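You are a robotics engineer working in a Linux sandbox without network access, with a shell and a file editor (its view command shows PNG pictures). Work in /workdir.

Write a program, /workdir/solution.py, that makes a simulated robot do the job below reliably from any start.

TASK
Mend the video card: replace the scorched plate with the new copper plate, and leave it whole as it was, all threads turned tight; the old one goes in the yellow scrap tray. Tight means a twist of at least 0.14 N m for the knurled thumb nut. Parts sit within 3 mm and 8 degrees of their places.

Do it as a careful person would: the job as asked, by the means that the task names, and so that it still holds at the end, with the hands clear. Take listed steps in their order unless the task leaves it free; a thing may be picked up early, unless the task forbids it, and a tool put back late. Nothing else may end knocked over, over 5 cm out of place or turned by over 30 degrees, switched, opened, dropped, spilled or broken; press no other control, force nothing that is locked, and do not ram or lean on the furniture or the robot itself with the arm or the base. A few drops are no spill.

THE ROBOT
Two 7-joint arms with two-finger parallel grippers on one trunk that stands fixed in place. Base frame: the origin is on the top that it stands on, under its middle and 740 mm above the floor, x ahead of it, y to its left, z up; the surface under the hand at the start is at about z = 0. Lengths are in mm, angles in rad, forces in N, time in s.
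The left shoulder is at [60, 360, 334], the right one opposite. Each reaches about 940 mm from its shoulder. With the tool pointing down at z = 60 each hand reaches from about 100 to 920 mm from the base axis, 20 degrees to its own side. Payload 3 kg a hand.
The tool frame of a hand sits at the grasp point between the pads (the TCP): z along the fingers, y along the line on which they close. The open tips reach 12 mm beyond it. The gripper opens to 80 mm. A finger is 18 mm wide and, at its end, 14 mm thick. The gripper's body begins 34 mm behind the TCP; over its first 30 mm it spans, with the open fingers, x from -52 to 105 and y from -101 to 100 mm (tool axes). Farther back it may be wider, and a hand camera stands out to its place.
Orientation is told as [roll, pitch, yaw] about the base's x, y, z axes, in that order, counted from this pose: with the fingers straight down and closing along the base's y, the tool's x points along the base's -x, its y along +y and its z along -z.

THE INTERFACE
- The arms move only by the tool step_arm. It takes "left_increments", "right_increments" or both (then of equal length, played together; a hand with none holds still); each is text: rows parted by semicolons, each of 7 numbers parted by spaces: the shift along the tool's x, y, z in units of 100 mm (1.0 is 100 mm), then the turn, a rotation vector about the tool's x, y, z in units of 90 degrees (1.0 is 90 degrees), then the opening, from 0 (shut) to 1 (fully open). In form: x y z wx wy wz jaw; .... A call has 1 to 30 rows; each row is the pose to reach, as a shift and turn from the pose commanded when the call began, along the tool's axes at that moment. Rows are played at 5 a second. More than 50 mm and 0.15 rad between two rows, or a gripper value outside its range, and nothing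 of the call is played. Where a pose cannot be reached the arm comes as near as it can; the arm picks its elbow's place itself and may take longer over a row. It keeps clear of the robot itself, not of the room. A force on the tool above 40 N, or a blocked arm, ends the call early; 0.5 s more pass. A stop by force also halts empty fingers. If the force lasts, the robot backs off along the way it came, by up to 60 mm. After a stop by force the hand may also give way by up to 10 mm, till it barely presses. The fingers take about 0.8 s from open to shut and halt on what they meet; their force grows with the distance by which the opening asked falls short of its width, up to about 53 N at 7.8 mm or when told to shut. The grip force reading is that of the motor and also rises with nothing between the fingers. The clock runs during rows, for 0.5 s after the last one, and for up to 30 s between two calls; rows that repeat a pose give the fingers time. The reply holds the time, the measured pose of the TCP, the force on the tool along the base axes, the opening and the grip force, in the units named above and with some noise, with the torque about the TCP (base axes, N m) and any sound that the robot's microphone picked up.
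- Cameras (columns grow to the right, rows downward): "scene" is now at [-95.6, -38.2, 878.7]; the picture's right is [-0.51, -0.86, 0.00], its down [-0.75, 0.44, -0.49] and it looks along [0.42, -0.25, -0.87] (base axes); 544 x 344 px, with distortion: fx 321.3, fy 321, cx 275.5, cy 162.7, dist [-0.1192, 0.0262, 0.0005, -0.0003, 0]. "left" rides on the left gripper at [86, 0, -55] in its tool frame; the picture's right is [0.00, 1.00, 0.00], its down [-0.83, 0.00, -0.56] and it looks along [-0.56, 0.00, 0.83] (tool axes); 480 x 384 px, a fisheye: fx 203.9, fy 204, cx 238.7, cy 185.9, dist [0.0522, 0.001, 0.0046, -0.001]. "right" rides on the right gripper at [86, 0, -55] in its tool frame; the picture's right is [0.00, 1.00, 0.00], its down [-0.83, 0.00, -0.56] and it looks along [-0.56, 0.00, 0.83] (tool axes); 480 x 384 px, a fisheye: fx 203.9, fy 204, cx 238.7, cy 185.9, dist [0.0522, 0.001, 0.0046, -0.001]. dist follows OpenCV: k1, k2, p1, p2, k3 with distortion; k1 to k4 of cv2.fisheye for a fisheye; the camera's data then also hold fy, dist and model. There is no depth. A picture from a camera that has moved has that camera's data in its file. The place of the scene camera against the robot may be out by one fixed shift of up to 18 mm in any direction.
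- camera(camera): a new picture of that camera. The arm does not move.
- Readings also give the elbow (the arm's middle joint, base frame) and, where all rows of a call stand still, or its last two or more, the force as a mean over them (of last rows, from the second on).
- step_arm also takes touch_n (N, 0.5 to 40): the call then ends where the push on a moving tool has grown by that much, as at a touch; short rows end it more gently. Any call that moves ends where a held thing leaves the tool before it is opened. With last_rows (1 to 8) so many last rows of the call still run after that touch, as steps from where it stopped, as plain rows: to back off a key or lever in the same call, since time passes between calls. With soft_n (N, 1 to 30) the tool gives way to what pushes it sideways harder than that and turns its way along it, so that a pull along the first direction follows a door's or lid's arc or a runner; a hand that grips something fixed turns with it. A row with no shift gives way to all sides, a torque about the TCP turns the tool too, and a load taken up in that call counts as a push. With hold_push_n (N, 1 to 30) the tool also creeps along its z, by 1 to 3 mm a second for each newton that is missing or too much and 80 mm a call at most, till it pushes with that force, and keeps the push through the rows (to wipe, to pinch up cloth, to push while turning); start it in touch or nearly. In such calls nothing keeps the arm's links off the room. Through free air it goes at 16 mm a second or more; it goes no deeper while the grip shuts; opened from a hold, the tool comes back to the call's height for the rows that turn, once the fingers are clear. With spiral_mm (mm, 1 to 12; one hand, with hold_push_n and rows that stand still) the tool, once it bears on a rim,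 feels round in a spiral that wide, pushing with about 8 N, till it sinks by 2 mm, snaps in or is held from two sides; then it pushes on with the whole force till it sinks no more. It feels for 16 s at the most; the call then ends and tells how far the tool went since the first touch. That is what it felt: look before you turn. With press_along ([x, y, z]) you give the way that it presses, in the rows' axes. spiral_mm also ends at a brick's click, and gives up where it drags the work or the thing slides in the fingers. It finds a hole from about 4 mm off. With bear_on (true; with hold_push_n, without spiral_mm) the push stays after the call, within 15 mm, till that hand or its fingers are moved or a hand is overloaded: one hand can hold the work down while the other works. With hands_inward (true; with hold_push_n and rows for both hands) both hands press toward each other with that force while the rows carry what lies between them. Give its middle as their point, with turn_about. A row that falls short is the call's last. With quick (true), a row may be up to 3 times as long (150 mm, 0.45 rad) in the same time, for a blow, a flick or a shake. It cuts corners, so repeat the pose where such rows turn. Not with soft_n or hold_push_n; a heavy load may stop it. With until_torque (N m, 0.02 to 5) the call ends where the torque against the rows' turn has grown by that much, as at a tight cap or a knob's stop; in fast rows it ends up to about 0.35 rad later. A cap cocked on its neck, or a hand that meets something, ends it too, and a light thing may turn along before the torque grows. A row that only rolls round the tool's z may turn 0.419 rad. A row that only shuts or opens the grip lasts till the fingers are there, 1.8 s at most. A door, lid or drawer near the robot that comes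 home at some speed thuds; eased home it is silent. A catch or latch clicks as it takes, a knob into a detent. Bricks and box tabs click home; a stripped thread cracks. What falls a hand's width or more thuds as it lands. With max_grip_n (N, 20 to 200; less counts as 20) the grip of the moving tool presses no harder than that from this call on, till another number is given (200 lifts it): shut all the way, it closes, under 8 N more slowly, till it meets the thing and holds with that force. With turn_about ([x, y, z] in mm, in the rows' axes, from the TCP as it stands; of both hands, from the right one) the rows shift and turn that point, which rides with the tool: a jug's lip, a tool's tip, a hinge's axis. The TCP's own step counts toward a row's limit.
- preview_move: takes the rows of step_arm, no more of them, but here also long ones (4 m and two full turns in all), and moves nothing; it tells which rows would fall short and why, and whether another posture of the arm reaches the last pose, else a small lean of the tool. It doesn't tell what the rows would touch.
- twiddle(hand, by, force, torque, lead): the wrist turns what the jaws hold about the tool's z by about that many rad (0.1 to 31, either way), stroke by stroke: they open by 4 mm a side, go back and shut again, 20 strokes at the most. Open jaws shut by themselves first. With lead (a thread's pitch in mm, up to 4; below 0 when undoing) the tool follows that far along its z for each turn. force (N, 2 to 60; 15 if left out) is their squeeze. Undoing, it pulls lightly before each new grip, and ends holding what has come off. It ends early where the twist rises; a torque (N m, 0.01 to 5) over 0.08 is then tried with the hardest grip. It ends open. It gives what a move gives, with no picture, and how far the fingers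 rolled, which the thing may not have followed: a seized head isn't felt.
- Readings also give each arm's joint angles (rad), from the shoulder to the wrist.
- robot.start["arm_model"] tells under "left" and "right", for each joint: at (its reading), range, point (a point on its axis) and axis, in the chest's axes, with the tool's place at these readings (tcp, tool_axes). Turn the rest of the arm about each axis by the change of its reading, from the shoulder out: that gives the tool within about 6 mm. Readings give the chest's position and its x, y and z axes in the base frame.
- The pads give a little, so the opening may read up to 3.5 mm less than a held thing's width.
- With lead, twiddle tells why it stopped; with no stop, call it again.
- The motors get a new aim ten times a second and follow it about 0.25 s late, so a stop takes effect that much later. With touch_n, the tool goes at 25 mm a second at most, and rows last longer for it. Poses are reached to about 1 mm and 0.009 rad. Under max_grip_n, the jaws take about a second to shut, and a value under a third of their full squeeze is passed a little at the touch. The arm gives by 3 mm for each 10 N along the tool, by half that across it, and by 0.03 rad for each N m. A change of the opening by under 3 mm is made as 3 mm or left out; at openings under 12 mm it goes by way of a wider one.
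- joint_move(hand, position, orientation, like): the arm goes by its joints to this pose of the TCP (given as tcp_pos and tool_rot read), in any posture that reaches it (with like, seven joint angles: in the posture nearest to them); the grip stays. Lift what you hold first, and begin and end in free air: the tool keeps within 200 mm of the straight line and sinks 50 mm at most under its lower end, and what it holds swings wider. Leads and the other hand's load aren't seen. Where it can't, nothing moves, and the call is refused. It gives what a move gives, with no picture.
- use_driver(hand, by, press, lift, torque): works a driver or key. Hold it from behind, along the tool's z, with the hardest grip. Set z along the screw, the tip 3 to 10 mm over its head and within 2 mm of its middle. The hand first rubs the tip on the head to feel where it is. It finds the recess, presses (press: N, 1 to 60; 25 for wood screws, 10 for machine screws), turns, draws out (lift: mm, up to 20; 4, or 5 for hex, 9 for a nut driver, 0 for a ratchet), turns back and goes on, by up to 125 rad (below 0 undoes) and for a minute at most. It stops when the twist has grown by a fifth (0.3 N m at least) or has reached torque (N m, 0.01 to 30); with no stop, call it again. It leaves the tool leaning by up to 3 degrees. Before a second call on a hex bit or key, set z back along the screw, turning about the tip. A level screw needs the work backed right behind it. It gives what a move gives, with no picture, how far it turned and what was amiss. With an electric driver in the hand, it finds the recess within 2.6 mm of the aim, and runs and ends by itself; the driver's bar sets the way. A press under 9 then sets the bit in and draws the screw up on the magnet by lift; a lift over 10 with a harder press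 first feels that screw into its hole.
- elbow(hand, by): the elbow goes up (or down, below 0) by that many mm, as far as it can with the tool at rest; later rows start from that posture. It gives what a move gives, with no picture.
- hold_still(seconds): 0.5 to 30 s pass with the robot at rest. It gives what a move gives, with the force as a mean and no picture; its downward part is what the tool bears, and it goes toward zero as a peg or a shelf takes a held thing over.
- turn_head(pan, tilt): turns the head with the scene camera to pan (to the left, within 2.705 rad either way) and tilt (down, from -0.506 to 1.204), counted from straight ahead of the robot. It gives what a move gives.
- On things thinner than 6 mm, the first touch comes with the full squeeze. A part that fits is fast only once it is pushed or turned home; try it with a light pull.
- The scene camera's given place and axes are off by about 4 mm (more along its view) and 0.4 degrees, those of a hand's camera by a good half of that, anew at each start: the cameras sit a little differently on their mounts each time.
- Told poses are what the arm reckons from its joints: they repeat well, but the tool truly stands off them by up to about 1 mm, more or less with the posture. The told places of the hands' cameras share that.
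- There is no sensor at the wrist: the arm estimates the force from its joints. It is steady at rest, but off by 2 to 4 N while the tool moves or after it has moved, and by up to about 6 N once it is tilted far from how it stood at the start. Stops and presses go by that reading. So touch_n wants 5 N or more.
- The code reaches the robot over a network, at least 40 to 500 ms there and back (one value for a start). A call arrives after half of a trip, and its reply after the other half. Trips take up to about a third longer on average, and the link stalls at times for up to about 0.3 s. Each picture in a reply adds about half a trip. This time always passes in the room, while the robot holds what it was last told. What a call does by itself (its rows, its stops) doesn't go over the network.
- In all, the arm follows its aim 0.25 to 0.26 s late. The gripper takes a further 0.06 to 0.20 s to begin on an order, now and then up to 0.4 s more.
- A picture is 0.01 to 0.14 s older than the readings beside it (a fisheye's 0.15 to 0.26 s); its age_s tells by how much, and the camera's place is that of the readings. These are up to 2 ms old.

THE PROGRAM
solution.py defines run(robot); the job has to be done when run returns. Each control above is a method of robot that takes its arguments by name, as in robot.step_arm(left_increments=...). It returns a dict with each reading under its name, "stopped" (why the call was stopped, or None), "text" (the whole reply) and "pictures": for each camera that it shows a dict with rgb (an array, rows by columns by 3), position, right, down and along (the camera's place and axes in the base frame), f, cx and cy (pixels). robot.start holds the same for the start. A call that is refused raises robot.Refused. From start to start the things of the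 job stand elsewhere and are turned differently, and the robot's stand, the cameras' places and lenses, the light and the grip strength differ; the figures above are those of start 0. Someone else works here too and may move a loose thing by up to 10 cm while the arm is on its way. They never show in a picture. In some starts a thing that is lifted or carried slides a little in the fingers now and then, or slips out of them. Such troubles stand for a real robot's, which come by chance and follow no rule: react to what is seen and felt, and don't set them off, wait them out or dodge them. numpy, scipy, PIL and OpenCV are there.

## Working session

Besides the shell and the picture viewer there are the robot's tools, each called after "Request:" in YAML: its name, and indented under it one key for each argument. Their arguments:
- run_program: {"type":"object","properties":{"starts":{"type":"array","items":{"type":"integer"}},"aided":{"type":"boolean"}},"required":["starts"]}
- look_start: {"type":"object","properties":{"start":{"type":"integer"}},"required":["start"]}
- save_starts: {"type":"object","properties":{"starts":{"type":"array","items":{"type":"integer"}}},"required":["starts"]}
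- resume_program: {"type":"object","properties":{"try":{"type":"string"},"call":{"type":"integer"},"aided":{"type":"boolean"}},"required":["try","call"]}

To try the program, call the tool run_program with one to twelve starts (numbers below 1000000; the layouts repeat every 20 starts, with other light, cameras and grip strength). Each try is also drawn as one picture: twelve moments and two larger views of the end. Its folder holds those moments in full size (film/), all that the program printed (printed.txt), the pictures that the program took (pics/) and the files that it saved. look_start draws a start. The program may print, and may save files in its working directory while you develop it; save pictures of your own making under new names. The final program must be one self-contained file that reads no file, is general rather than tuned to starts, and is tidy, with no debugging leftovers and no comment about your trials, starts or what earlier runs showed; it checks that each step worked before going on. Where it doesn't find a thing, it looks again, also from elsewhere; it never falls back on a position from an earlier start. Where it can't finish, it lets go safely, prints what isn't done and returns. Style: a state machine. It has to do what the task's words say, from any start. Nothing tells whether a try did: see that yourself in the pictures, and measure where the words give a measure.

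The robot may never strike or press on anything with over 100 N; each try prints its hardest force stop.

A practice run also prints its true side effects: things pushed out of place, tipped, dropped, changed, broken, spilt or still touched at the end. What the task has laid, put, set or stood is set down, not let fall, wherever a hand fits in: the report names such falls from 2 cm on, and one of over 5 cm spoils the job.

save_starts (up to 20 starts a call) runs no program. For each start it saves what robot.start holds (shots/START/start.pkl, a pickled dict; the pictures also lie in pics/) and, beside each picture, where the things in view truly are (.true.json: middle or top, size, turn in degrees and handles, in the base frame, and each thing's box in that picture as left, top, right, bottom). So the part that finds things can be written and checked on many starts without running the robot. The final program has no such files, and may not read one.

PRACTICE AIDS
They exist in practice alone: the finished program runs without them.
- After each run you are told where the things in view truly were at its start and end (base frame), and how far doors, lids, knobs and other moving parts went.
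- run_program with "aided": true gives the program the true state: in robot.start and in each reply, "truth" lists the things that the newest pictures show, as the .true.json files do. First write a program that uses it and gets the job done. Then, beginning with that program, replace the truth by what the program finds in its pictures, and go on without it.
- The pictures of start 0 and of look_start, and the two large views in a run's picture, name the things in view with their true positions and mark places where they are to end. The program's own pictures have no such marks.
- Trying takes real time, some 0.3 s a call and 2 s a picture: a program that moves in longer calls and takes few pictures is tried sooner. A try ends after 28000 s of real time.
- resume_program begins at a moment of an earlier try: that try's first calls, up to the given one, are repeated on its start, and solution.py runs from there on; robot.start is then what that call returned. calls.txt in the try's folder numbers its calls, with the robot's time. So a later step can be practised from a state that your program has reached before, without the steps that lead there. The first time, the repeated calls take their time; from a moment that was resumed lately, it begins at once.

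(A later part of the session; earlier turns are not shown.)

```bash
cd /workdir && sed -n 1,330p src/70_job*
```

```text
# ----------------------------------------------------------------------------- the job

MOST_TROUBLES_IN_A_STEP = 12
MOST_TROUBLES = 30
MOST_TURNS = 14
TIGHT_TWIST = 0.2
TURNING_GRIP = 32
HARDEST_TURNING_GRIP = 40
LONGEST_SLIDE = 15.0


class State(enum.Enum):
    SURVEY = 'find the card, the tray and the copper plate'
    UNDO_NUT = 'undo the thumb nuts'
    PARK_NUT = 'take the thumb nuts off'
    PARK_COOLER = 'take the shroud and the heat sink off'
    SCRAP_OLD_PLATE = 'put the scorched plate in the tray'
    FIT_NEW_PLATE = 'fit the copper plate'
    SEAT_COOLER = 'put the heat sink and the shroud back'
    SET_NUT = 'put the thumb nuts back'
    TIGHTEN_NUT = 'turn the thumb nuts tight'
    INSPECT = 'check the card'
    RECOVER = 'put things right after a trouble'
    DONE = 'done'


PUTTING_STATES = (State.SCRAP_OLD_PLATE, State.FIT_NEW_PLATE, State.SEAT_COOLER, State.SET_NUT)


class Job:
    """The state machine. A state's method does one step and checks it; what is known then gives the next state."""

    def __init__(self, robot):
        self.robot, self.room = robot, Room()
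        self.arms = {hand: Arm(robot, hand, self.room) for hand in SIDE}
        self.hand = Handling(self.arms['right'], self.room)
        self.card, self.views = None, []
        self.shroud = Part('shroud', SHROUD, self.room)
        self.sink = Part('heat sink', SINK, self.room)
        self.old_plate = Part('scorched plate', OLD_PLATE, self.room)
        self.new_plate = Part('copper plate', NEW_PLATE, self.room)
        self.tray = Part('tray', TRAY, self.room)
        self.nuts = [Part(name, NUT, self.room) for name in ('first nut', 'second nut')]
        self.surveyed = self.inspected = False
        self.step, self.part = State.SURVEY, None
        self.trouble, self.troubles, self.moved = None, [], None

    @property
    def arm(self):
        return self.hand.arm

    def on_card(self, z, along=0.0):
        return self.card @ level(along, 0, z)

    def is_on_stud(self, nut):
        return nut is not self.hand.carried and nut.is_at(shifted(nut.home, z=2), 8)

    def next_step(self):
        """The state that comes next, and the part that it deals with."""
        if not self.surveyed:
            return State.SURVEY, None
        if not self.new_plate.fitted:
            for nut in self.nuts:
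                if not nut.is_parked():
                    return (State.UNDO_NUT if self.is_on_stud(nut) else State.PARK_NUT), nut
            for part in (self.shroud, self.sink):
                if not part.is_parked():
                    return State.PARK_COOLER, part
            if not self.old_plate.fitted:
                return State.SCRAP_OLD_PLATE, self.old_plate
            return State.FIT_NEW_PLATE, self.new_plate
        for part in (self.sink, self.shroud):
            if not part.fitted:
                return State.SEAT_COOLER, part
        for nut in reversed(self.nuts):
            if not nut.tight:
                return (State.TIGHTEN_NUT if self.is_on_stud(nut) else State.SET_NUT), nut
        return (State.DONE if self.inspected else State.INSPECT), None

    def troubles_in_step(self):
        return self.troubles.count((self.step, self.part))

    def run(self):
        state = self.step
        while state is not State.DONE:
            self.hand.variety = 4.0 * self.troubles_in_step()
            try:
                getattr(self, state.name.lower())()
            except (Trouble, self.robot.Refused) as trouble:
                print(f'Trouble at "{state.value}": {trouble}.')
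                self.troubles.append((self.step, self.part))
                if self.troubles_in_step() > MOST_TROUBLES_IN_A_STEP or len(self.troubles) > MOST_TROUBLES:
                    break
                self.trouble, state = trouble, State.RECOVER
            else:
                self.step, self.part = self.next_step()
                state = self.step
        self.let_go()
        steps = list(State)
        left = [later.value for later in steps[steps.index(self.step):steps.index(State.RECOVER)]]
        print('Not done: ' + '; '.join(left) + '.' if left else 'The card is mended.')

    def let_go(self):
        """Sets down what the hand may still hold, and takes the hand away."""
        hand, arm = self.hand, self.arm
        with contextlib.suppress(Trouble, self.robot.Refused):
            if hand.carried is not None:
                self.lay_aside(self.parking_spots(hand.carried))
        with contextlib.suppress(Trouble, self.robot.Refused):
            if hand.carried is not None:
                arm.lower(arm.aim[2, 3] - 12, 6)
                hand.release()
            hand.open_fingers()
            arm.stand_by()

    # ---- finding things

    def use(self, hand):
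        """Makes one arm the working one, with the other out of its way."""
        self.arms[other(hand)].stand_by()
        self.hand.arm = self.arms[hand]

    def head_views(self):
        yield View(self.robot.camera(camera='scene')['pictures']['scene'])
        for arm in self.arms.values():
            arm.stand_by()
        for pan, tilt in ((0, 1.2), (-0.9, 1.1), (0.9, 1.1), (0, 0.8), (-1.8, 1.1), (1.8, 1.1)):
            self.robot.turn_head(pan=pan, tilt=tilt)
            yield View(self.robot.camera(camera='scene')['pictures']['scene'])

    def calibrate(self, views, place):
        """Corrects the working camera's mount from views of the shroud; gives that one's pose, or None."""
        place, quality, shift = fit_outline(views, SHROUD, redness, place, calibrate=True)
        if quality < 0.7:
            return None
        self.arm.lens_shift = shift
        return place

    def calibrate_closely(self, views):
        """Adds views from near to those from high up; gives the shroud's pose as the near ones show it."""
        near = self.hand.look_round(self.shroud.place[:3, 3], TRAVEL_HEIGHT + 5)
        place = self.calibrate(views + near, self.shroud.place)
        if place is None:
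            raise Trouble('the shroud does not show clearly')
        self.arm.calibrated = True
        return fit_outline(near, SHROUD, redness, place, reach=4.0)[0]

    def change_hands(self, part):
        """Lets the other arm go on if it can reach a part."""
        hand, room = self.arm.hand, self.room_at_rest()
        ways = (way_up(other(hand), part.place @ grip)[::-1] for _, grip in part.kind.grips)
        if not any(room.can_reach(other(hand), way) for way in ways):
            return
        self.use(other(hand))
        try:
            if not self.arm.calibrated:
                self.calibrate_closely(self.hand.look_round(self.shroud.place[:3, 3], OVERVIEW_HEIGHT))
        except Trouble:
            self.use(hand)

    def overview(self, hand, spot):
        """Looks down on a spot with one hand; gives the card's pose if it lies there."""
        self.use(hand)
        self.views = self.hand.look_round(spot, OVERVIEW_HEIGHT)
        for guess in list(SHROUD.guesses(self.views, spot, SHROUD_TOP, 200)):
            place = self.calibrate(self.views, guess)
            if place is not None:
                return at_height(place, 0)
        return None

    def find_card(self):
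        for head_view in self.head_views():
            for spot in red_patches(head_view)[:1]:
                card = self.overview(min(SIDE, key=lambda hand: norm(spot - shoulder(hand))), spot)
                if card is not None:
                    return card
        raise Trouble('the card is not to be seen')

    def room_at_rest(self):
        """The room with nothing low on the table and the arms out of each other's way."""
        room = copy.copy(self.room)
        room.low, room.joints = {}, {side: REST for side in SIDE}
        return room

    def ease(self, hand):
        """How well an arm reaches the places of the job."""
        room = self.room_at_rest()
        parts = [self.sink, self.new_plate, self.old_plate, *self.nuts]
        reached = [np.mean([room.can_stand(hand, part.place @ grip) for _, grip in part.kind.grips]) for part in parts]
        reached.append(np.mean([room.can_stand(hand, self.tray.place @ grip) for _, grip in OLD_PLATE.grips]))
        return float(np.log(np.array(reached) + 0.001).sum()) + (0.5 if hand == self.arm.hand else 0.0)

    def note_card(self, card):
        self.card = card
        self.room.work = carry(card, (40, -100, 0))[:2]
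        self.room.low.update(card_solids(card))
        self.shroud.begin_at(self.on_card(SHROUD_TOP))
        self.sink.begin_at(self.on_card(FAN_TOP))
        self.old_plate.begin_at(self.on_card(SEAT_TOP))
        self.hand.pocket = self.old_plate.home
        for nut, end in zip(self.nuts, (1, -1)):
            nut.begin_at(self.on_card(NUT_TOP, end * STUD_SPACING))

    def may_lie_at(self, part, kind, place):
        """Whether a part could rest on something there, and no twin of it does."""
        points = carry(place, kind.body)
        under = max(solid.top * (solid.ground_distance(points).min() < 3) for solid in self.room.pieces(part.name))
        taken = part in self.nuts and any(nut.is_at(place, 18) for nut in self.nuts if nut is not part)
        return -5 < points[:, 2].min() < under + 8 and not taken

    def sightings(self, part, views, near, reach):
        """The kinds and poses in which views show a part round a pose, the likeliest first.

        It is taken to lie flat at a height that is known unless another pose fits clearly better.
        """
        def fitted(kind, start, spread, doubt):
            place, quality = kind.fit(views, start, spread)
            return doubt + 0.1 * gap(place, near)[0] / reach - quality, quality, kind, place

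        def distinct(fits):
            fits = cheapest_first(fits)
            return [fit for i, fit in enumerate(fits) if all(gap(fit[3], better[3])[0] > 30 for better in fits[:i])]

        def plausible(fits):
            return [fit for fit in fits if fit[1] > fit[2].sure and self.may_lie_at(part, *fit[2:])]

        fits, kinds = [], (NUT, LYING_NUT) if part in self.nuts else (part.kind,)
        for kind in kinds:
            starts = [level(*near[:3, 3], yaw_of(near))] + [part.home] * int(gap(part.home, near)[0] < reach + 40)
            for z in {round(near[2, 3]), kind.size[2], kind.size[2] + BOARD_TOP, round(part.home[2, 3])}:
                starts += kind.guesses(views, near[:3, 3], z, reach)
            fits += [fitted(kind, start, LYING_FLAT, 0.0) for start in starts]
            fits += [fitted(kind, start, LEVEL_ANYWHERE, 0.05) for start in starts]
        for kind in kinds[::-1] * 2:
            if not any(fit[1] > CLEAR_FIT - 0.05 for fit in plausible(fits)):
                rough = distinct(fit for fit in fits if fit[2] is kind and fit[1] > 0.15)[:3]
                fits += [fitted(kind, fit[3] @ rest, ANY_POSE, 0.12) for fit in rough for rest in kind.rests]
        return [fit[2:] for fit in distinct(plausible(fits))]

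    def likely_places(self, part):
        """Where a part was last, then where it shows from high up."""
        yield part.place
        for centre in (part.place, self.card):
            views = self.hand.look_round(centre[:2, 3], OVERVIEW_HEIGHT)
            yield from [place for _, place in self.sightings(part, views, part.place, 400)[:3]]

    def locate(self, part):
        """Looks for a part till it shows from near. On its stud or on the table, that tells more than the views do."""
        for near in self.likely_places(part):
            views = self.hand.look_round(near[:2, 3], 150)
            for kind, found in self.sightings(part, views, near, 70)[:1]:
                ways = [way for _, way in any_way_round(kind, [(0, found)])]
                place = min(ways, key=lambda way: gap(way, part.place)[1])
                flat = level(*place[:3, 3], yaw_of(place))
                over_table = all(piece.ground_distance(place[:3, 3]) > 0 for piece in self.room.pieces(part.name))
                if kind is NUT and norm(place[:2, 3] - part.home[:2, 3]) < 4:
                    place = at_height(part.home, np.clip(place[2, 3], NUT_TOP, NUT_LOOSE_TOP))
                elif over_table and place[2, 3] < kind.size[2] + 4 and tilt_of(place) < (0.04 if kind.is_long else 0.1):
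                    place = kind.fit(views, at_height(flat, kind.size[2]))[0]
                elif tilt_of(place) < 0.04:
                    place = flat
                elif kind is LYING_NUT:
                    place = unrolled(place)
                part.kind = kind
                part.put(place)
                return
        raise Trouble(f'the {part.name} is not to be seen')

    def parking_spots(self, part):
        """Free places on the table for a part, as (cost, pose)."""
        step, kind = 5, part.kind
        offsets = np.arange(-510, 511, step)
        ground = carry(self.card, grid(offsets, offsets))
        free = (np.nan_to_num(colour_at(self.views, bare, ground)).max(0) > 0.5).astype(np.uint8)
        free = cv2.distanceTransform(cv2.morphologyEx(free, cv2.MORPH_CLOSE, np.ones((5, 5))), cv2.DIST_L2, 5) * step
        for solid in [solid for name, solid in self.room.low.items() if name != part.name] + self.room.tall:
            free = np.minimum(free, solid.ground_distance(ground))
        cells = np.argwhere(norm(ground - self.card[:3, 3], axis=-1)[::3, ::3] < 400) * 3
        where = ground[cells[:, 0], cells[:, 1]]
        reach = norm((where - shoulder(self.arm.hand))[:, :2], axis=-1)
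        effort = (norm(where - part.place[:3, 3], axis=-1) / 30 + np.maximum(np.abs(reach - 430) - 170, 0) / 8
                  + np.maximum(110 - self.room.tall_slack(where[:, None] + (0, 0, 90), 0), 0) / 5)
        spots = []
        for yaw in np.arange(0, max(kind.period, 0.1), math.pi / 6):
            under = cells[:, None] + np.round(carry(level(0, 0, 0, yaw), kind.underside)[:, 1::-1] / step).astype(int)
            least = free[under[..., 0], under[..., 1]].min(-1)
            cost = np.where(least < 25, np.inf, effort + np.maximum(60 - least, 0) / 4)
            for _ in range(9 if kind.period else 16):
                best = cost.argmin()
                if np.isfinite(cost[best]):
                    spots.append((cost[best], level(*where[best, :2], kind.size[2], yaw_of(self.card) + yaw)))
                    cost[norm(where - where[best], axis=-1) < 55] = np.inf
        if not spots:
            raise Trouble('there is no free place on the table')
        cheapest = min(cost for cost, _ in spots)
        return any_way_round(kind, [(cost - cheapest, spot) for cost, spot in spots])

    def seats(self, part):
        """The poses in which a part is where it has to end, as (cost, pose)."""
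        if part is self.old_plate:
            floor = at_height(self.tray.place, TRAY_FLOOR + OLD_PLATE.size[2])
            return any_way_round(OLD_PLATE, [(0, floor), (2, floor @ level(0, 0, 0, math.pi / 4))])
        if part is self.new_plate:
            return any_way_round(NEW_PLATE, [(0, self.old_plate.home)])
        if part in self.nuts:
            seats = any_way_round(NUT, [(0, at_height(part.home, NUT_LOOSE_TOP))])
            return [(cost, seat @ KNOB_IN_NUT) for cost, seat in seats] if part.kind is LYING_NUT else seats
        return [(0, part.home)]

    # ---- the states

    def survey(self):
        self.room.work = None
        for arm in self.arms.values():
            arm.rise(OVERVIEW_HEIGHT + 20)
        card = self.find_card()
        tray = TRAY.find(self.views, card[:3, 3], TRAY.size[2], 450)
        plate = NEW_PLATE.find(self.views, card[:3, 3], HOLDER_TOP, 420)
        if tray is None or plate is None:
            raise Trouble('the tray or the copper plate is not to be seen')
        if (inv(card) @ tray)[1, 3] < 0:
            card = card @ level(0, 0, 0, math.pi)
        leaflet = find_leaflet(self.views, card)
        if leaflet is None:
            raise Trouble('the leaflet is not to be seen')
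        self.room.tall = leaflet_solids(leaflet)
        self.tray.begin_at(tray)
        self.new_plate.begin_at(plate)
        self.room.low['holder'] = holder_solid(self.views, plate)
        self.note_card(card)
```

```bash
cd /workdir && sed -n 330,530p src/70_job*
```

```text
        self.note_card(card)
        best = max(SIDE, key=self.ease)
        if best != self.arm.hand and self.overview(best, card[:3, 3]) is None:
            raise Trouble('the other hand does not see the card')
        self.note_card(at_height(self.calibrate_closely(self.views), 0))
        self.surveyed = True

    def undo_nut(self):
        """Ends with the nut in the hand, so that it can't catch in its thread again."""
        hand, arm, nut = self.hand, self.arm, self.part
        grip, stroke = hand.take_up_turning(nut, -1)
        start = arm.aim
        for _ in np.arange(0, MOST_TURNS, -stroke / (2 * math.pi)):
            squeeze = FULL_GRIP if nut.place[2, 3] < NUT_TOP + THREAD_PITCH else TURNING_GRIP
            start, whole = hand.turn(nut, start, stroke, squeeze)
            if whole and nut.place[2, 3] > NUT_LOOSE_TOP - 1:
                gripped, z = arm.aim, arm.tool[2, 3]
                if arm.move(shifted(gripped, z=5), speed=5, rest=1, touch_n=12) and arm.tool[2, 3] - z > 3:
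                    nut.put(arm.tool @ inv(grip))
                    hand.take_hold(nut, grip)
                    return
                arm.move(gripped)
            hand.wind_back(start, stroke)
        raise Trouble('the nut does not come off')

    def lay_aside(self, spots):
        """Sets the held part down on the table and looks where it lies."""
        hand, part = self.hand, self.hand.carried
        spot = hand.bring(spots)
        hand.set_down(spot)
        part.put(level(*part.place[:2, 3], spot[2, 3], yaw_of(part.place)))
        hand.confirm(part, 12)
        part.put(part.place)

    def keep_spot_for(self, part):
        """Marks the place where a part of the cooler is likely to be put once what lies on it is off."""
        room, low = self.room, self.room.low
        over = [self.shroud, part] + [nut for nut in self.nuts if not nut.is_parked()]
        room.low = {name: solid for name, solid in low.items() if name not in [upper.name for upper in over]}
        try:
            plans = room.plans(self.arm.hand, self.hand.skims(part, part.kind.grips, self.parking_spots(part)), 2)
        finally:
            room.low = low
        if plans:
            room.low['kept for the ' + part.name] = Box(plans[0][2][1], part.kind.size, ())

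    def park(self, part, suits=lambda spot: True):
        for later in (self.sink, self.shroud):
            is_due = not (later is part or later.is_parked() or later.fitted)
            if is_due and 'kept for the ' + later.name not in self.room.low:
                self.keep_spot_for(later)
        self.room.low.pop('kept for the ' + part.name, None)
        spots = [(cost, spot) for cost, spot in self.parking_spots(part) if suits(spot)]
        if self.hand.carried is None:
            self.hand.fetch(part, spots, spare=True)
        self.lay_aside(spots)

    def park_nut(self):
        self.park(self.part)

    def park_cooler(self):
        self.park(self.part)

    def scrap_old_plate(self):
        hand, plate = self.hand, self.old_plate
        hand.fetch(plate, self.seats(plate))
        spot = hand.bring(self.seats(plate))
        hand.confirm(self.tray, 12)
        hand.set_down(spot)
        plate.put(at_height(plate.place, spot[2, 3]))
        hand.confirm(plate, 15)
        plate.fitted = True

    def bring_over_seat(self, part):
        """Fetches a part and brings it over one of its seats, which it gives.

        A long part that has slid in the fingers shows well how it sits and is aimed anew; a small one is gripped anew.
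        """
        hand, seats = self.hand, self.seats(part)
        slid = hand.fetch(part, seats)
        for _ in range(4):
            if slid > (LONGEST_SLIDE if part.kind.is_long else FIRM_HOLD):
                raise Trouble(f'the {part.name} slid in the fingers')
            seat = hand.bring(seats)
            slid = hand.slide()
            if slid <= FIRM_HOLD:
                return seat
        raise Trouble(f'the {part.name} keeps sliding in the fingers')

    def check_seated(self, part, seat, within=3.0):
        part.put(seat)
        self.hand.confirm(part, within)
        part.fitted = True

    def as_seen(self, view, seat):
        """A seat on the bare card, shifted to where a view shows that."""
        card, quality, _ = fit_outline([view], BARE_CARD, any_colour, self.card, KNOWN_PLACE, 4.0)
        return shifted(seat, *(card - self.card)[:2, 3]) if quality > BARE_CARD.sure else seat

    def fit_new_plate(self):
        """The pocket leaves little play, so plate and card are taken from one view, whose errors then cancel."""
        hand, plate = self.hand, self.new_plate
        seat = self.bring_over_seat(plate)
        view = self.arm.look()
        seen = NEW_PLATE.fit_held(view, plate.place)[0]
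        hand.held = inv(view.tool) @ shifted(plate.place, *(seen - plate.place)[:2, 3])
        hand.insert(self.as_seen(view, seat), 3, 1.5)
        hand.release()
        self.check_seated(plate, self.as_seen(self.arm.look(), seat), 2.2)

    def seat_cooler(self):
        part = self.part
        seat = self.bring_over_seat(part)
        self.hand.insert(seat, STUD_TOP - (seat[2, 3] - part.kind.size[2]), 2.0)
        self.hand.release()
        self.check_seated(part, seat)

    def set_nut(self):
        """A soft grip lets the nut give if it catches on its stud."""
        nut = self.part
        seat = self.bring_over_seat(nut)
        self.hand.insert(seat, STUD_TOP + NUT.size[2] - NUT_LOOSE_TOP, 3.5, SOFT_GRIP)
        self.hand.release()
        if nut.kind is LYING_NUT:
            nut.kind = NUT
            nut.put(seat @ inv(KNOB_IN_NUT))
            self.locate(nut)
        else:
            self.check_seated(nut, seat)

    def tighten_nut(self):
        """Runs a nut down its thread and on, till it stands fast against a twist that is enough.

        The pads slip round the nut well before its thread would strip.
        """
        hand, nut = self.hand, self.part
        _, stroke = hand.take_up_turning(nut, 1)
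        start, squeeze = self.arm.aim, TURNING_GRIP
        for _ in np.arange(0, MOST_TURNS, stroke / (2 * math.pi)):
            start, _ = hand.turn(nut, start, stroke, TURNING_GRIP)
            hand.wind_back(start, stroke)
            if nut.place[2, 3] < NUT_TOP + 0.1:
                twist = hand.twist_withstood(start, min(stroke, 2 * FLAT_ANGLE), squeeze)
                if twist > TIGHT_TWIST:
                    print(f'The {nut.name} is tight with {twist:.2f} N m.')
                    nut.put(nut.home)
                    nut.tight = True
                    return
                squeeze = min(squeeze + 4, HARDEST_TURNING_GRIP)
        raise Trouble('the nut does not come tight')

    def inspect(self):
        views = self.hand.look_round(self.card[:3, 3], TRAVEL_HEIGHT + 15)
        for part in (*self.nuts, self.shroud):
            place, quality = part.kind.fit(views, part.home, ANY_POSE)
            if quality < part.kind.sure or norm(place[:3, 3] - part.home[:3, 3]) > 2.5:
                self.part, part.tight = part, False
                raise Trouble(f'the {part.name} does not sit as it did')
        self.inspected = True

    def work_round(self, part):
        """Where the arm has found no way with a part, it moves that to an easier place; next the other arm goes on."""
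        if self.step in PUTTING_STATES and part is not self.moved:
            self.moved = part
            grips = self.hand.grips_for(part, self.seats(part))
            self.park(part, lambda spot: any(self.hand.takes_easily(part, spot, grip) for grip in grips))
        else:
            self.moved = None
            self.change_hands(part)

    def lies_in_tray(self, part):
        corners = carry(inv(self.tray.place) @ part.place, part.kind.body)
        return np.abs(corners[:, :2]).max() < TRAY.size[0] / 2 and corners[:, 2].max() < 0

    def recover(self):
        hand, part = self.hand, self.part
        if hand.carried is not None:
            self.lay_aside(self.parking_spots(hand.carried))
        else:
            hand.open_fingers()
            if part is not None:
                self.locate(part)
        if part is self.old_plate:
            self.locate(self.tray)
            part.fitted = self.lies_in_tray(part)
        if part is not None and isinstance(self.trouble, NoWay):
            self.work_round(part)


def any_way_round(kind, targets):
    return [(cost, target @ level(0, 0, 0, yaw)) for cost, target in targets for yaw in kind.same_looks()]


def run(robot):
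    Job(robot).run()
```

```bash
cd /workdir && cat src/40_arm*; cat dev/f.sh; cat dev/st.py; cat dev/x_stress.py
```

```text
# ----------------------------------------------------------------------------- moving an arm

REST = np.array([-1.2, -0.15, 0.0, 1.9, 0.0, 1.8, -0.8])
ROLL_STEP = 0.4
TURN_STEP = 0.14
HOP = 0.4
SOFT_GRIP = 20
FULL_GRIP = 200
GIVE_PER_NEWTON = 0.15
GIVE_PER_TWIST = 0.03


class Trouble(Exception):
    """A step did not work out; the job looks again and tries anew."""


class NoWay(Trouble):
    """The arm can't get to where it is needed."""


class Bumped(Trouble):
    """The arm has met something on a way that seemed free."""


def rows_text(start, rows):
    """(pose, opening) rows as the robot takes them, with turns that count on past a half turn."""
    lines, before = [], np.zeros(3)
    for tool, jaw in rows:
        step = inv(start) @ tool
        turn = turn_of(step)
        axis = turn / max(norm(turn), 1e-9)
        before = min((turn, turn - 2 * math.pi * axis), key=lambda choice: norm(choice - before))
        lines.append(' '.join('%.5f' % value for value in (*step[:3, 3] / 100, *before / (math.pi / 2), jaw)))
    return '; '.join(lines)


def rolled(tool, angle, rise=0.0):
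    """Close poses that turn the tool clockwise about the upright through its grasp point while it rises."""
    axis, step = (np.array([0.0, 0.0, 1.0]), ROLL_STEP) if tilt_of(tool) < 0.05 else (-tool[2, :3], TURN_STEP)
    count = math.ceil(abs(angle) / step)
    return [shifted(tool @ pose(turn=axis * angle * i / count), z=rise * i / count) for i in range(1, count + 1)]


class Arm:
    """One arm: its readings, the pose it was last told, its camera and its moves."""

    def __init__(self, robot, hand, room):
        self.robot, self.hand, self.room = robot, hand, room
        self.take(robot.start)
        self.aim = self.tool.copy()
        self.jaw = min(1.0, self.width / 80)
        self.lens_shift, self.calibrated = np.zeros(6), False
        self.whites = [white_of(robot.start['pictures'][hand])]

    def take(self, reply):
        def reading(name):
            return np.array(reply[f'{self.hand}_{name}'], float)

        self.stopped = reply['stopped']
        self.tool = pose(reading('tcp_pos'), Rotation.from_euler('xyz', reading('tool_rot')).as_rotvec()) @ FINGERS_DOWN
        self.force = reading('mean force' if f'{self.hand}_mean force' in reply else 'force')
        self.twist = reading('moment')[2]
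        self.width = float(reading('grip_width'))
        self.joints = self.room.joints[self.hand] = reading('joint angles')

    def look(self):
        picture = self.robot.camera(camera=self.hand)['pictures'][self.hand]
        if self.tool[2, 3] > UNSEEN_HEIGHT:
            self.whites.append(white_of(picture))
        return View(picture, self.lens_shift, self.tool, self.width, np.median(self.whites, 0))

    def play(self, rows, **options):
        """Plays (pose, opening) rows; tells whether the arm got to the last one."""
        for first in range(0, len(rows), 30):
            part = rows[first:first + 30]
            self.take(self.robot.step_arm(**{self.hand + '_increments': rows_text(self.aim, part)}, **options))
            self.aim, self.jaw = part[-1]
            distance, angle = gap(self.aim, self.tool)
            if self.stopped or distance > 6 or angle > 0.06:
                self.aim = self.tool.copy()
                return False
        return True

    def move(self, *path, speed=120.0, jaw=None, rest=0, **options):
        jaw = self.jaw if jaw is None else jaw
        tools = densify([self.aim, *path], speed / 5, TURN_STEP)
        return self.play([(tool, jaw) for tool in tools + tools[-1:] * rest], **options)

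    def set_jaw(self, width, **options):
        return self.play([(self.aim, min(1.0, width / 80))] * 3, **options)

    def shut(self):
        """Shuts the fingers, softly at first: if one of them meets a fixed thing early, the arm has time to give."""
        return self.set_jaw(0, max_grip_n=SOFT_GRIP) and self.set_jaw(0, max_grip_n=FULL_GRIP)

    def settle(self, target, lever=10.0, close=0.35):
        """Corrects the aim till the tool stands at a pose that it is near, coming down on it each time."""
        for _ in range(5):
            miss = inv(self.tool) @ target
            ends = np.array([(-lever, 0, 0), (lever, 0, 0)])
            if norm((carry(miss, ends) - ends) * (1, 1, 0.6), axis=-1).max() < close:
                return
            aim = self.aim @ blend(np.eye(4), miss, 0.65)
            if not self.move(shifted(aim, z=4), aim, speed=40, rest=1):
                raise Trouble('the hand did not get to its place')

    def lower(self, depth, force=5.0, free=0.0):
        """Goes straight down till it touches, slowly after the stretch that should be free; tells whether it did."""
        for stretch, speed in ((free, 16), (depth - max(free, 0.0), 8)):
            if stretch > 0:
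                self.move(shifted(self.aim, z=-stretch), speed=speed, touch_n=force)
                if self.stopped:
                    return True
        return False

    def feel_round(self, radius, force=5.0):
        """Bears down and feels round in a spiral for the opening that the held thing fits."""
        down = self.aim[2, :3] * -1
        self.play([(self.aim, self.jaw)] * 3, hold_push_n=force, spiral_mm=radius, press_along=down.tolist())
        self.aim = self.tool.copy()

    def give_way(self):
        """Eases a strain on the tool by going where it is pushed and twisted."""
        for _ in range(3):
            x, y = self.tool[:2, 3]
            turned = level(x, y, 0, GIVE_PER_TWIST * self.twist) @ shifted(self.tool, -x, -y)
            self.move(shifted(turned, *GIVE_PER_NEWTON * self.force[:2]), rest=2)
            self.aim = self.tool.copy()

    def hover(self, tool, rise, **options):
        """Goes up or down to a height over a pose."""
        now = self.aim[2, 3] - tool[2, 3]
        rises = np.linspace(now, rise, 2 + int(abs(rise - now) / 22))[1:]
        return self.move(*(raised(self.hand, tool, height) for height in rises), **options)

    def rise(self, height=TRAVEL_HEIGHT, **options):
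        if self.aim[2, 3] < height - 1:
            self.hover(self.aim, height - self.aim[2, 3], **options)

    def can_follow(self, path):
        rows = densify([self.aim, *path], 400, 1.5)
        if len(rows) > 30:
            rows = rows[:3] + rows[3:-3:math.ceil((len(rows) - 6) / 24)] + rows[-3:]
        text = rows_text(self.aim, [(tool, self.jaw) for tool in rows])
        return 'would fall short' not in self.robot.preview_move(**{self.hand + '_increments': text})['text']

    def hop(self, joints):
        tool = tool_pose(self.hand, joints)
        angles = Rotation.from_matrix((tool @ FINGERS_DOWN)[:3, :3]).as_euler('xyz')
        try:
            self.take(self.robot.joint_move(hand=self.hand, position=tool[:3, 3].tolist(),
                                            orientation=angles.tolist(), like=joints.tolist()))
        except self.robot.Refused:
            return False
        arrived = not self.stopped and gap(tool, self.tool)[0] < 6
        self.aim = tool if arrived else self.tool.copy()
        if self.stopped:
            raise Bumped('the arm met something on its way')
        return arrived and norm(np.subtract(*link_frames([joints, self.joints])[0]), axis=-1).max() < 35

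    def travel(self, goal, seeds=(0, 1, 2)):
        """Goes to a posture through free air, in hops short enough to keep to the route; tells whether it got there."""
        for seed in seeds:
            route = self.room.route(self.hand, self.joints, goal, seed)
            if route is None:
                continue
            hops = []
            for a, b in zip([self.joints] + route, route):
                count = max(1, math.ceil(np.abs((b - a) * JOINT_WEIGHTS).max() / HOP))
                hops += [a + (b - a) * i / count for i in range(1, count + 1)]
            if all(self.hop(joints) for joints in hops):
                return True
        return False

    def stand_by(self):
        self.rise()
        return self.travel(REST)

    def get_ready(self, options, wanted=6):
        """Travels to the start of the best (cost, path, detail) option that it can follow; gives the detail.

        After one that fails it tries those in other postures first, and narrow routes last.
        """
        self.rise()
        plans, unreached = self.room.plans(self.hand, options, wanted), []
        for _ in range(min(6, len(plans))):
            posture, path, detail = plans.pop(0)
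            if not self.travel(posture, seeds=(0, 1)):
                unreached.append((posture, path, detail))
            elif self.can_follow(path):
                return detail
            plans.sort(key=lambda plan: np.abs((plan[0] - posture) * JOINT_WEIGHTS).max() < 0.5)
        for posture, path, detail in unreached:
            if self.travel(posture, seeds=(2,)) and self.can_follow(path):
                return detail
        raise NoWay('the arm found no way')

    def way_on(self, options):
        """The detail of the best option that the arm can follow as it stands."""
        for _, path, detail in self.room.plans(self.hand, options, 3, from_here=True)[:8]:
            if self.can_follow(path):
                return detail
        raise NoWay('the arm found no way on')


#!/bin/bash
# f.sh RUN from,to
sed -n $2p /workdir/runs/$1/trace.txt | sed -E 's/\[ *-?[0-9.]+ +-?[0-9.]+ +-?[0-9.]+ +-?[0-9.]+ +-?[0-9.]+ +-?[0-9.]+ +-?[0-9.]+ *\]//; s/stops so far: [0-9]+, the hardest at [0-9]+ N//; s/\(the readings.*//; s/max_grip_n/g/; s/the force on the tool changed by as much.*/TOUCH/; s/ +/ /g' | cut -c1-${3:-250}
import re,glob,sys,collections
S=collections.defaultdict(list)
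for f in sorted(glob.glob('/workdir/runs/%s_*/trace.txt'%sys.argv[1])):
    cur=None
    for l in open(f):
        if l.startswith('STRESS '):
            _,i,sq,w=l.split(); cur=dict(run=f.split('/')[-2],i=int(i),w=float(w),stops=[],spiral=0,fail=0); S[sq].append(cur); phase='in'
        elif l.startswith('STRESSEND'): phase='regrip'
        elif l.startswith('STRESSFAIL'): cur['fail']=l.strip()
        elif l.startswith('STRESSSTUCK'): print(f,'stuck at',cur['i'])
        elif cur:
            if 'spiral_mm' in l: cur['spiral']=1
            m=re.search(r'passed its limit at (\d+)',l)
            if m: cur['stops'].append((phase,'spiral' if 'spiral_mm' in l else 'move',int(m.group(1)),l.split()[0]))
for sq,L in S.items():
    print(sq,len(L),'corner',sum(c['w']>19.2 for c in L),'spirals',sum(c['spiral'] for c in L),'fails',sum(bool(c['fail']) for c in L))
    for c in L:
        if c['stops'] or c['fail']: print('   ',c)

def _stress(self):
    hand, arm, nut = self.hand, self.arm, self.part
    rng = np.random.default_rng(int(abs(self.card[0, 3]) * 1000))
    seat = at_height(arm.tool @ hand.held, NUT_LOOSE_TOP)
    for i in range(44):
        target = shifted(seat, *np.clip(rng.normal(0, 1.0, 2), -2, 2))
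        squeeze = (FULL_GRIP, SOFT_GRIP)[i % 2]
        trace('STRESS', i, squeeze, arm.width)
        try:
            hand.insert(target, 8.5, 3.5, squeeze)
        except Trouble as e:
            trace('STRESSFAIL', e)
            if hand.carried is None: break
            continue
        base = arm.aim
        seat = at_height(level(*(base @ hand.held)[:3, 3], yaw_of(seat)), NUT_LOOSE_TOP)
        arm.set_jaw(32)
        trace('STRESSEND')
        base = seat @ inv(hand.held)
        for k in range(4):
            a = rng.uniform(0.3, 1.1)
            arm.play([(t, 0.4) for t in [base] + rolled(base, a)] , max_grip_n=SOFT_GRIP)
            arm.play([(t, 0.0) for t in [arm.aim] * 3 + rolled(arm.aim, -a)])
            if arm.move(shifted(base, z=4), speed=6, touch_n=10) and arm.move(shifted(base, z=15), speed=25, touch_n=12, max_grip_n=FULL_GRIP): break
            arm.move(base); arm.set_jaw(32)
        else:
            trace('STRESSSTUCK'); break
    raise SystemError('stress done')
Job.park_nut = _stress
```

```bash
cd /workdir && for r in 041_start106 041_start125; do grep -n "^STRESS" runs/$r/trace.txt | grep -B3 -A1 FAIL; done
```

```text
642:STRESS 40 200 18.5
652:STRESSEND
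657:STRESS 41 20 17.8
665:STRESSFAIL the first nut does not come away
169:STRESS 6 200 20.1
175:STRESSEND
180:STRESS 7 20 19.8
189:STRESSFAIL the first nut does not go into its place
190:STRESS 8 200 18.6
201:STRESSEND
206:STRESS 9 20 0.0
210:STRESSFAIL the first nut slipped out of the fingers
```

```bash
cd /workdir && dev/f.sh 041_start106 640,668 260; echo; dev/f.sh 041_start125 160,212 260
```

```text
 #506 t902 l rows4 {'touch_n': 10} [201.5, 133.4, 77.0] [0.0, 0.0, 3.011] F [3.8, -3.4, 1.4] Mz -0.03 w 18.5 
 #507 t903 l rows3 {'touch_n': 12, 'g': 200} [201.8, 133.6, 88.3] [0.0, 0.0, 3.011] F [2.2, -1.8, -1.7] Mz 0.04 w 18.5 
STRESS 40 200 18.5
 #508 t904 l rows3 {'touch_n': 7, 'g': 200} [202.0, 132.1, 86.4] [0.0, 0.0, 3.011] F [3.0, -1.1, -2.5] Mz 0.1 w 18.5 
 #509 t906 l rows3 [202.0, 132.2, 85.1] [0.0, 0.0, 3.011] F [3.9, -1.5, -1.6] Mz 0.17 w 18.5 
 #510 t907 l rows3 [202.9, 133.2, 85.5] [0.0, 0.0, 3.011] F [1.0, -2.9, -0.5] Mz 0.14 w 18.5 
 #511 t908 l rows3 [201.9, 133.0, 85.2] [0.0, 0.0, 3.011] F [2.0, -1.9, -2.3] Mz 0.13 w 18.5 
 #512 t909 l rows3 [202.2, 132.9, 85.4] [0.0, 0.0, 3.009] F [3.0, -1.7, 0.2] Mz 0.11 w 18.5 
 #513 t912 l rows8 {'touch_n': 5.0} [202.3, 132.8, 73.7] [0.0, 0.0, 3.011] F [5.6, -2.4, -2.5] Mz 0.09 w 18.5 
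 #514 t913 l rows3 {'touch_n': 5.0} [201.8, 133.1, 73.2] [0.0, 0.001, 3.011] F [5.0, -1.5, -6.9] Mz 0.14 w 18.5 stopped in row 2 (left hand): TOUCH
 insert True over 0.20 [ 0.52 0.41 0.2 -0.06 0.01 -0. ]
 #515 t914 l rows3 [201.7, 132.9, 73.1] [0.0, 0.002, 3.014] F [3.4, -1.5, -0.4] Mz 0.11 w 32.3 
STRESSEND
 #516 t916 l rows3 {'g': 20} [202.7, 132.5, 72.6] [0.002, 0.0, 2.3] F [1.7, -1.7, -0.6] Mz 0.14 w 32.3 
 #517 t918 l rows5 [203.6, 132.8, 72.9] [0.002, -0.005, 3.013] F [5.9, -1.7, -1.3] Mz 0.01 w 18.5 
 #518 t920 l rows4 {'touch_n': 10} [202.8, 132.5, 76.8] [0.002, -0.004, 3.014] F [5.3, -1.7, -1.3] Mz 0.14 w 18.5 
 #519 t921 l rows3 {'touch_n': 12, 'g': 200} [202.4, 132.8, 87.9] [0.0, -0.002, 3.016] F [2.7, -3.4, -2.2] Mz 0.08 w 17.8 
STRESS 41 20 17.8
 #520 t922 l rows3 {'touch_n': 7, 'g': 20} [202.3, 132.4, 85.7] [-0.003, -0.003, 3.014] F [0.8, 0.9, -0.7] Mz 0.06 w 18.2 
 #521 t924 l rows8 {'touch_n': 5.0} [202.4, 133.0, 83.4] [-0.002, -0.005, 3.016] F [0.8, 0.9, 0.0] Mz 0.11 w 18.2 stopped in row 3 (left hand): TOUCH
 #522 t927 l rows3 {'hold_push_n': 5.0, 'spiral_mm': 3.0} [202.4, 133.0, 83.3] [0.004, -0.002, 3.006] F [1.9, -1.7, 0.0] Mz 0.16 w 18.2 the left tool went since the first touch: [-0.1, 0.0, 0.0] | stopped in row 3 (left hand): it sank and bears again, or is he
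 #523 t928 l rows3 {'touch_n': 14, 'g': 200} [202.3, 133.0, 83.3] [0.002, -0.002, 3.006] F [1.5, -1.4, 0.0] Mz 0.12 w 17.8 stopped in row 2 (left hand): TOUCH
 #524 t930 l rows1 {'touch_n': 5.0} [202.3, 133.0, 83.3] [0.002, -0.003, 3.006] F [1.5, -1.5, -0.1] Mz 0.11 w 17.8 stopped in row 1 (left hand): TOUCH
 #525 t931 l rows3 [202.3, 133.0, 83.3] [0.002, -0.002, 3.006] F [1.2, -1.5, -1.0] Mz 0.11 w 37.6 
 #526 t933 l rows6 [202.0, 132.7, 115.1] [0.002, -0.002, 3.006] F [2.9, -2.7, -1.9] Mz 0.16 w 37.6 
STRESSFAIL the first nut does not come away
Traceback (most recent call last):
 File "solution.py", line 2345, in run
 try: JOB.run()

 #132 t261 l rows8 {'touch_n': 5.0} [194.5, -14.3, 82.2] [0.0, 0.0, -0.653] F [0.3, -0.6, 0.9] Mz -0.06 w 20.1 stopped in row 5 (left hand): TOUCH
 #133 t265 l rows3 {'hold_push_n': 5.0, 'spiral_mm': 3.0} [193.7, -13.9, 73.5] [0.0, 0.0, -0.653] F [0.7, 0.5, 1.7] Mz 0.09 w 20.1 the left tool went since the first touch: [-0.8, 0.6, -8.7] | stopped in row 3 (left hand): it sank and bears again, or is held f
 insert True over 0.50 [ 1.02 0.32 0.5 0. -0. -0.11]
 #134 t267 l rows3 [193.7, -13.9, 73.4] [0.0, 0.0, -0.653] F [0.6, 0.2, 1.6] Mz 0.08 w 31.9 
STRESSEND
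 #135 t268 l rows3 {'g': 20} [193.5, -14.1, 72.6] [0.002, 0.0, -1.084] F [0.1, 0.3, 1.3] Mz -0.01 w 31.9 
 #136 t271 l rows5 [193.7, -13.8, 73.1] [0.0, -0.003, -0.66] F [-0.9, 1.3, 0.2] Mz -0.21 w 20.1 
 #137 t272 l rows4 {'touch_n': 10} [194.0, -13.8, 76.5] [0.0, -0.004, -0.653] F [1.1, 1.5, -0.2] Mz -0.05 w 20.1 
 #138 t274 l rows3 {'touch_n': 12, 'g': 200} [193.6, -13.9, 87.9] [0.0, -0.004, -0.653] F [0.1, 0.3, 0.8] Mz -0.19 w 20.1 
STRESS 6 200 20.1
 #139 t275 l rows3 {'touch_n': 7, 'g': 200} [194.8, -14.9, 85.4] [0.0, -0.004, -0.654] F [0.5, 0.6, 0.8] Mz 0.05 w 20.1 
 #140 t276 l rows8 {'touch_n': 5.0} [195.4, -15.1, 82.6] [0.0, -0.004, -0.652] F [0.4, 0.2, 1.5] Mz -0.01 w 20.1 stopped in row 4 (left hand): TOUCH
 #141 t282 l rows3 {'hold_push_n': 5.0, 'spiral_mm': 3.0} [193.5, -13.8, 74.5] [0.0, -0.004, -0.652] F [1.6, 1.5, 2.0] Mz 0.12 w 19.8 the left tool went since the first touch: [-1.8, 1.5, -8.1] | stopped in row 3 (left hand): it sank and bears again, or is hel
 insert True over 1.50 [ 1.78 0.17 1.5 -0.03 0.23 -0.06]
 #142 t283 l rows3 [193.5, -13.8, 74.4] [0.0, -0.004, -0.652] F [1.5, 1.7, 1.6] Mz 0.1 w 31.5 
STRESSEND
 #143 t285 l rows4 {'g': 20} [193.3, -13.9, 73.0] [0.0, -0.001, -1.623] F [0.2, 0.6, 0.2] Mz 0.08 w 31.5 
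 #144 t288 l rows6 [191.5, -12.2, 73.3] [0.002, -0.005, -0.661] F [-4.4, 5.5, 1.5] Mz -0.07 w 19.8 
 #145 t290 l rows4 {'touch_n': 10} [192.2, -13.0, 75.8] [0.0, 0.007, -0.653] F [-3.0, 0.5, -1.9] Mz -0.28 w 19.8 
 #146 t291 l rows3 {'touch_n': 12, 'g': 200} [193.9, -13.3, 88.0] [0.003, -0.002, -0.651] F [-0.5, 0.0, -0.3] Mz -0.09 w 19.8 
STRESS 7 20 19.8
 #147 t292 l rows3 {'touch_n': 7, 'g': 20} [194.3, -14.5, 85.6] [0.003, -0.002, -0.653] F [-0.8, 0.9, 0.2] Mz 0.09 w 19.8 
 #148 t294 l rows8 {'touch_n': 5.0} [194.4, -14.7, 82.9] [0.004, -0.002, -0.651] F [0.4, 1.0, 1.3] Mz 0.07 w 19.8 stopped in row 4 (left hand): TOUCH
 #149 t302 l rows3 {'hold_push_n': 5.0, 'spiral_mm': 3.0} [195.4, -15.2, 78.0] [-0.004, -0.003, -0.653] F [-0.1, -0.5, 1.8] Mz 0.1 w 18.6 the left tool went since the first touch: [1.1, -0.3, -4.4] | stopped in row 3 (left hand): it sank and bears again, or is
 #150 t304 l rows4 {'touch_n': 14, 'g': 200} [195.6, -14.9, 92.8] [-0.004, -0.003, -0.655] F [-0.2, 0.8, -0.5] Mz -0.22 w 18.6 
 #151 picture 11 nut [195.0, 156.0, 64.0] y-90.0 t0; nut [197.0, -17.0, 87.0] y31.0 t16
 fit NUT 1 [196.81 -14.32 104.98 -0.27 0.17 134.97] q0.45 moved [-0.49 -1.22 4.18 -0.17 0.05 -0. ]
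 #152 t306 l rows6 [195.7, -15.3, 112.6] [-0.003, -0.003, -0.653] F [0.2, 0.1, 1.0] Mz -0.1 w 18.6 
 slide inf [ 0.06 0.08 12. 179.61 11.77 -0. ]
STRESSFAIL the first nut does not go into its place
STRESS 8 200 18.6
 #153 t307 l rows3 {'touch_n': 7, 'g': 200} [193.6, -13.4, 105.9] [-0.003, -0.003, -0.653] F [-0.7, 0.5, 1.3] Mz -0.08 w 18.6 
 #154 t309 l rows3 [193.5, -12.7, 105.8] [0.005, 0.0, -0.653] F [0.8, 0.6, 0.4] Mz -0.13 w 18.6 
 #155 t310 l rows3 [193.4, -12.6, 105.2] [0.005, 0.0, -0.653] F [0.0, 0.5, 1.2] Mz -0.09 w 18.6 
 #156 t311 l rows3 [193.6, -12.7, 105.4] [-0.003, 0.001, -0.646] F [0.5, 0.6, 1.3] Mz -0.01 w 18.6 
 #157 t313 l rows3 [192.6, -12.5, 105.9] [-0.004, 0.002, -0.647] F [1.2, 1.0, 1.4] Mz 0.01 w 18.6 
 #158 t314 l rows3 [193.1, -13.2, 105.0] [-0.003, 0.004, -0.654] F [0.0, 0.4, 2.1] Mz -0.03 w 18.6 
 #159 t316 l rows8 {'touch_n': 5.0} [193.3, -13.2, 93.7] [-0.003, 0.002, -0.656] F [-0.7, 0.4, 1.5] Mz -0.03 w 18.6 
 #160 t318 l rows3 {'touch_n': 5.0} [193.3, -13.1, 89.1] [-0.003, 0.003, -0.656] F [0.9, 0.5, 1.4] Mz -0.06 w 18.6 
 insert True over -3.90 [-0.24 0.15 -3.9 0.19 -0.15 -0.29]
 #161 t319 l rows3 [193.3, -13.0, 89.1] [-0.003, 0.003, -0.656] F [0.8, 0.4, 1.6] Mz -0.06 w 32.7 
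STRESSEND
 #162 t321 l rows4 {'g': 20} [192.9, -13.2, 93.2] [0.002, -0.002, -1.571] F [0.6, 0.3, 1.1] Mz -0.07 w 32.7 
 #163 t324 l rows6 [193.4, -12.9, 93.2] [-0.002, 0.0, -0.649] F [-1.4, 0.9, -0.1] Mz 0.06 w 0.0 
 #164 t326 l rows4 {'touch_n': 10} [193.0, -13.0, 97.2] [-0.002, 0.001, -0.653] F [0.1, 0.9, 0.0] Mz -0.25 w 0.0 
 #165 t327 l rows3 {'touch_n': 12, 'g': 200} [193.1, -13.4, 108.4] [-0.002, 0.0, -0.653] F [0.4, 0.3, 0.6] Mz -0.2 w 0.0 
STRESS 9 20 0.0
 #166 t328 l rows3 {'touch_n': 7, 'g': 20} [194.3, -12.7, 105.7] [-0.002, 0.0, -0.653] F [-1.0, 0.4, 1.6] Mz 0.04 w 0.0 
 #167 t330 l rows8 {'touch_n': 5.0} [194.4, -12.6, 93.8] [-0.002, 0.0, -0.653] F [-0.9, -0.5, 1.2] Mz 0.02 w 0.0 
 #168 t332 l rows3 {'touch_n': 5.0} [194.7, -12.4, 89.0] [-0.002, 0.001, -0.653] F [1.3, 0.9, 1.5] Mz 0.19 w 0.0 
STRESSFAIL the first nut slipped out of the fingers
Traceback (most recent call last):
 File "solution.py", line 2345, in run
```

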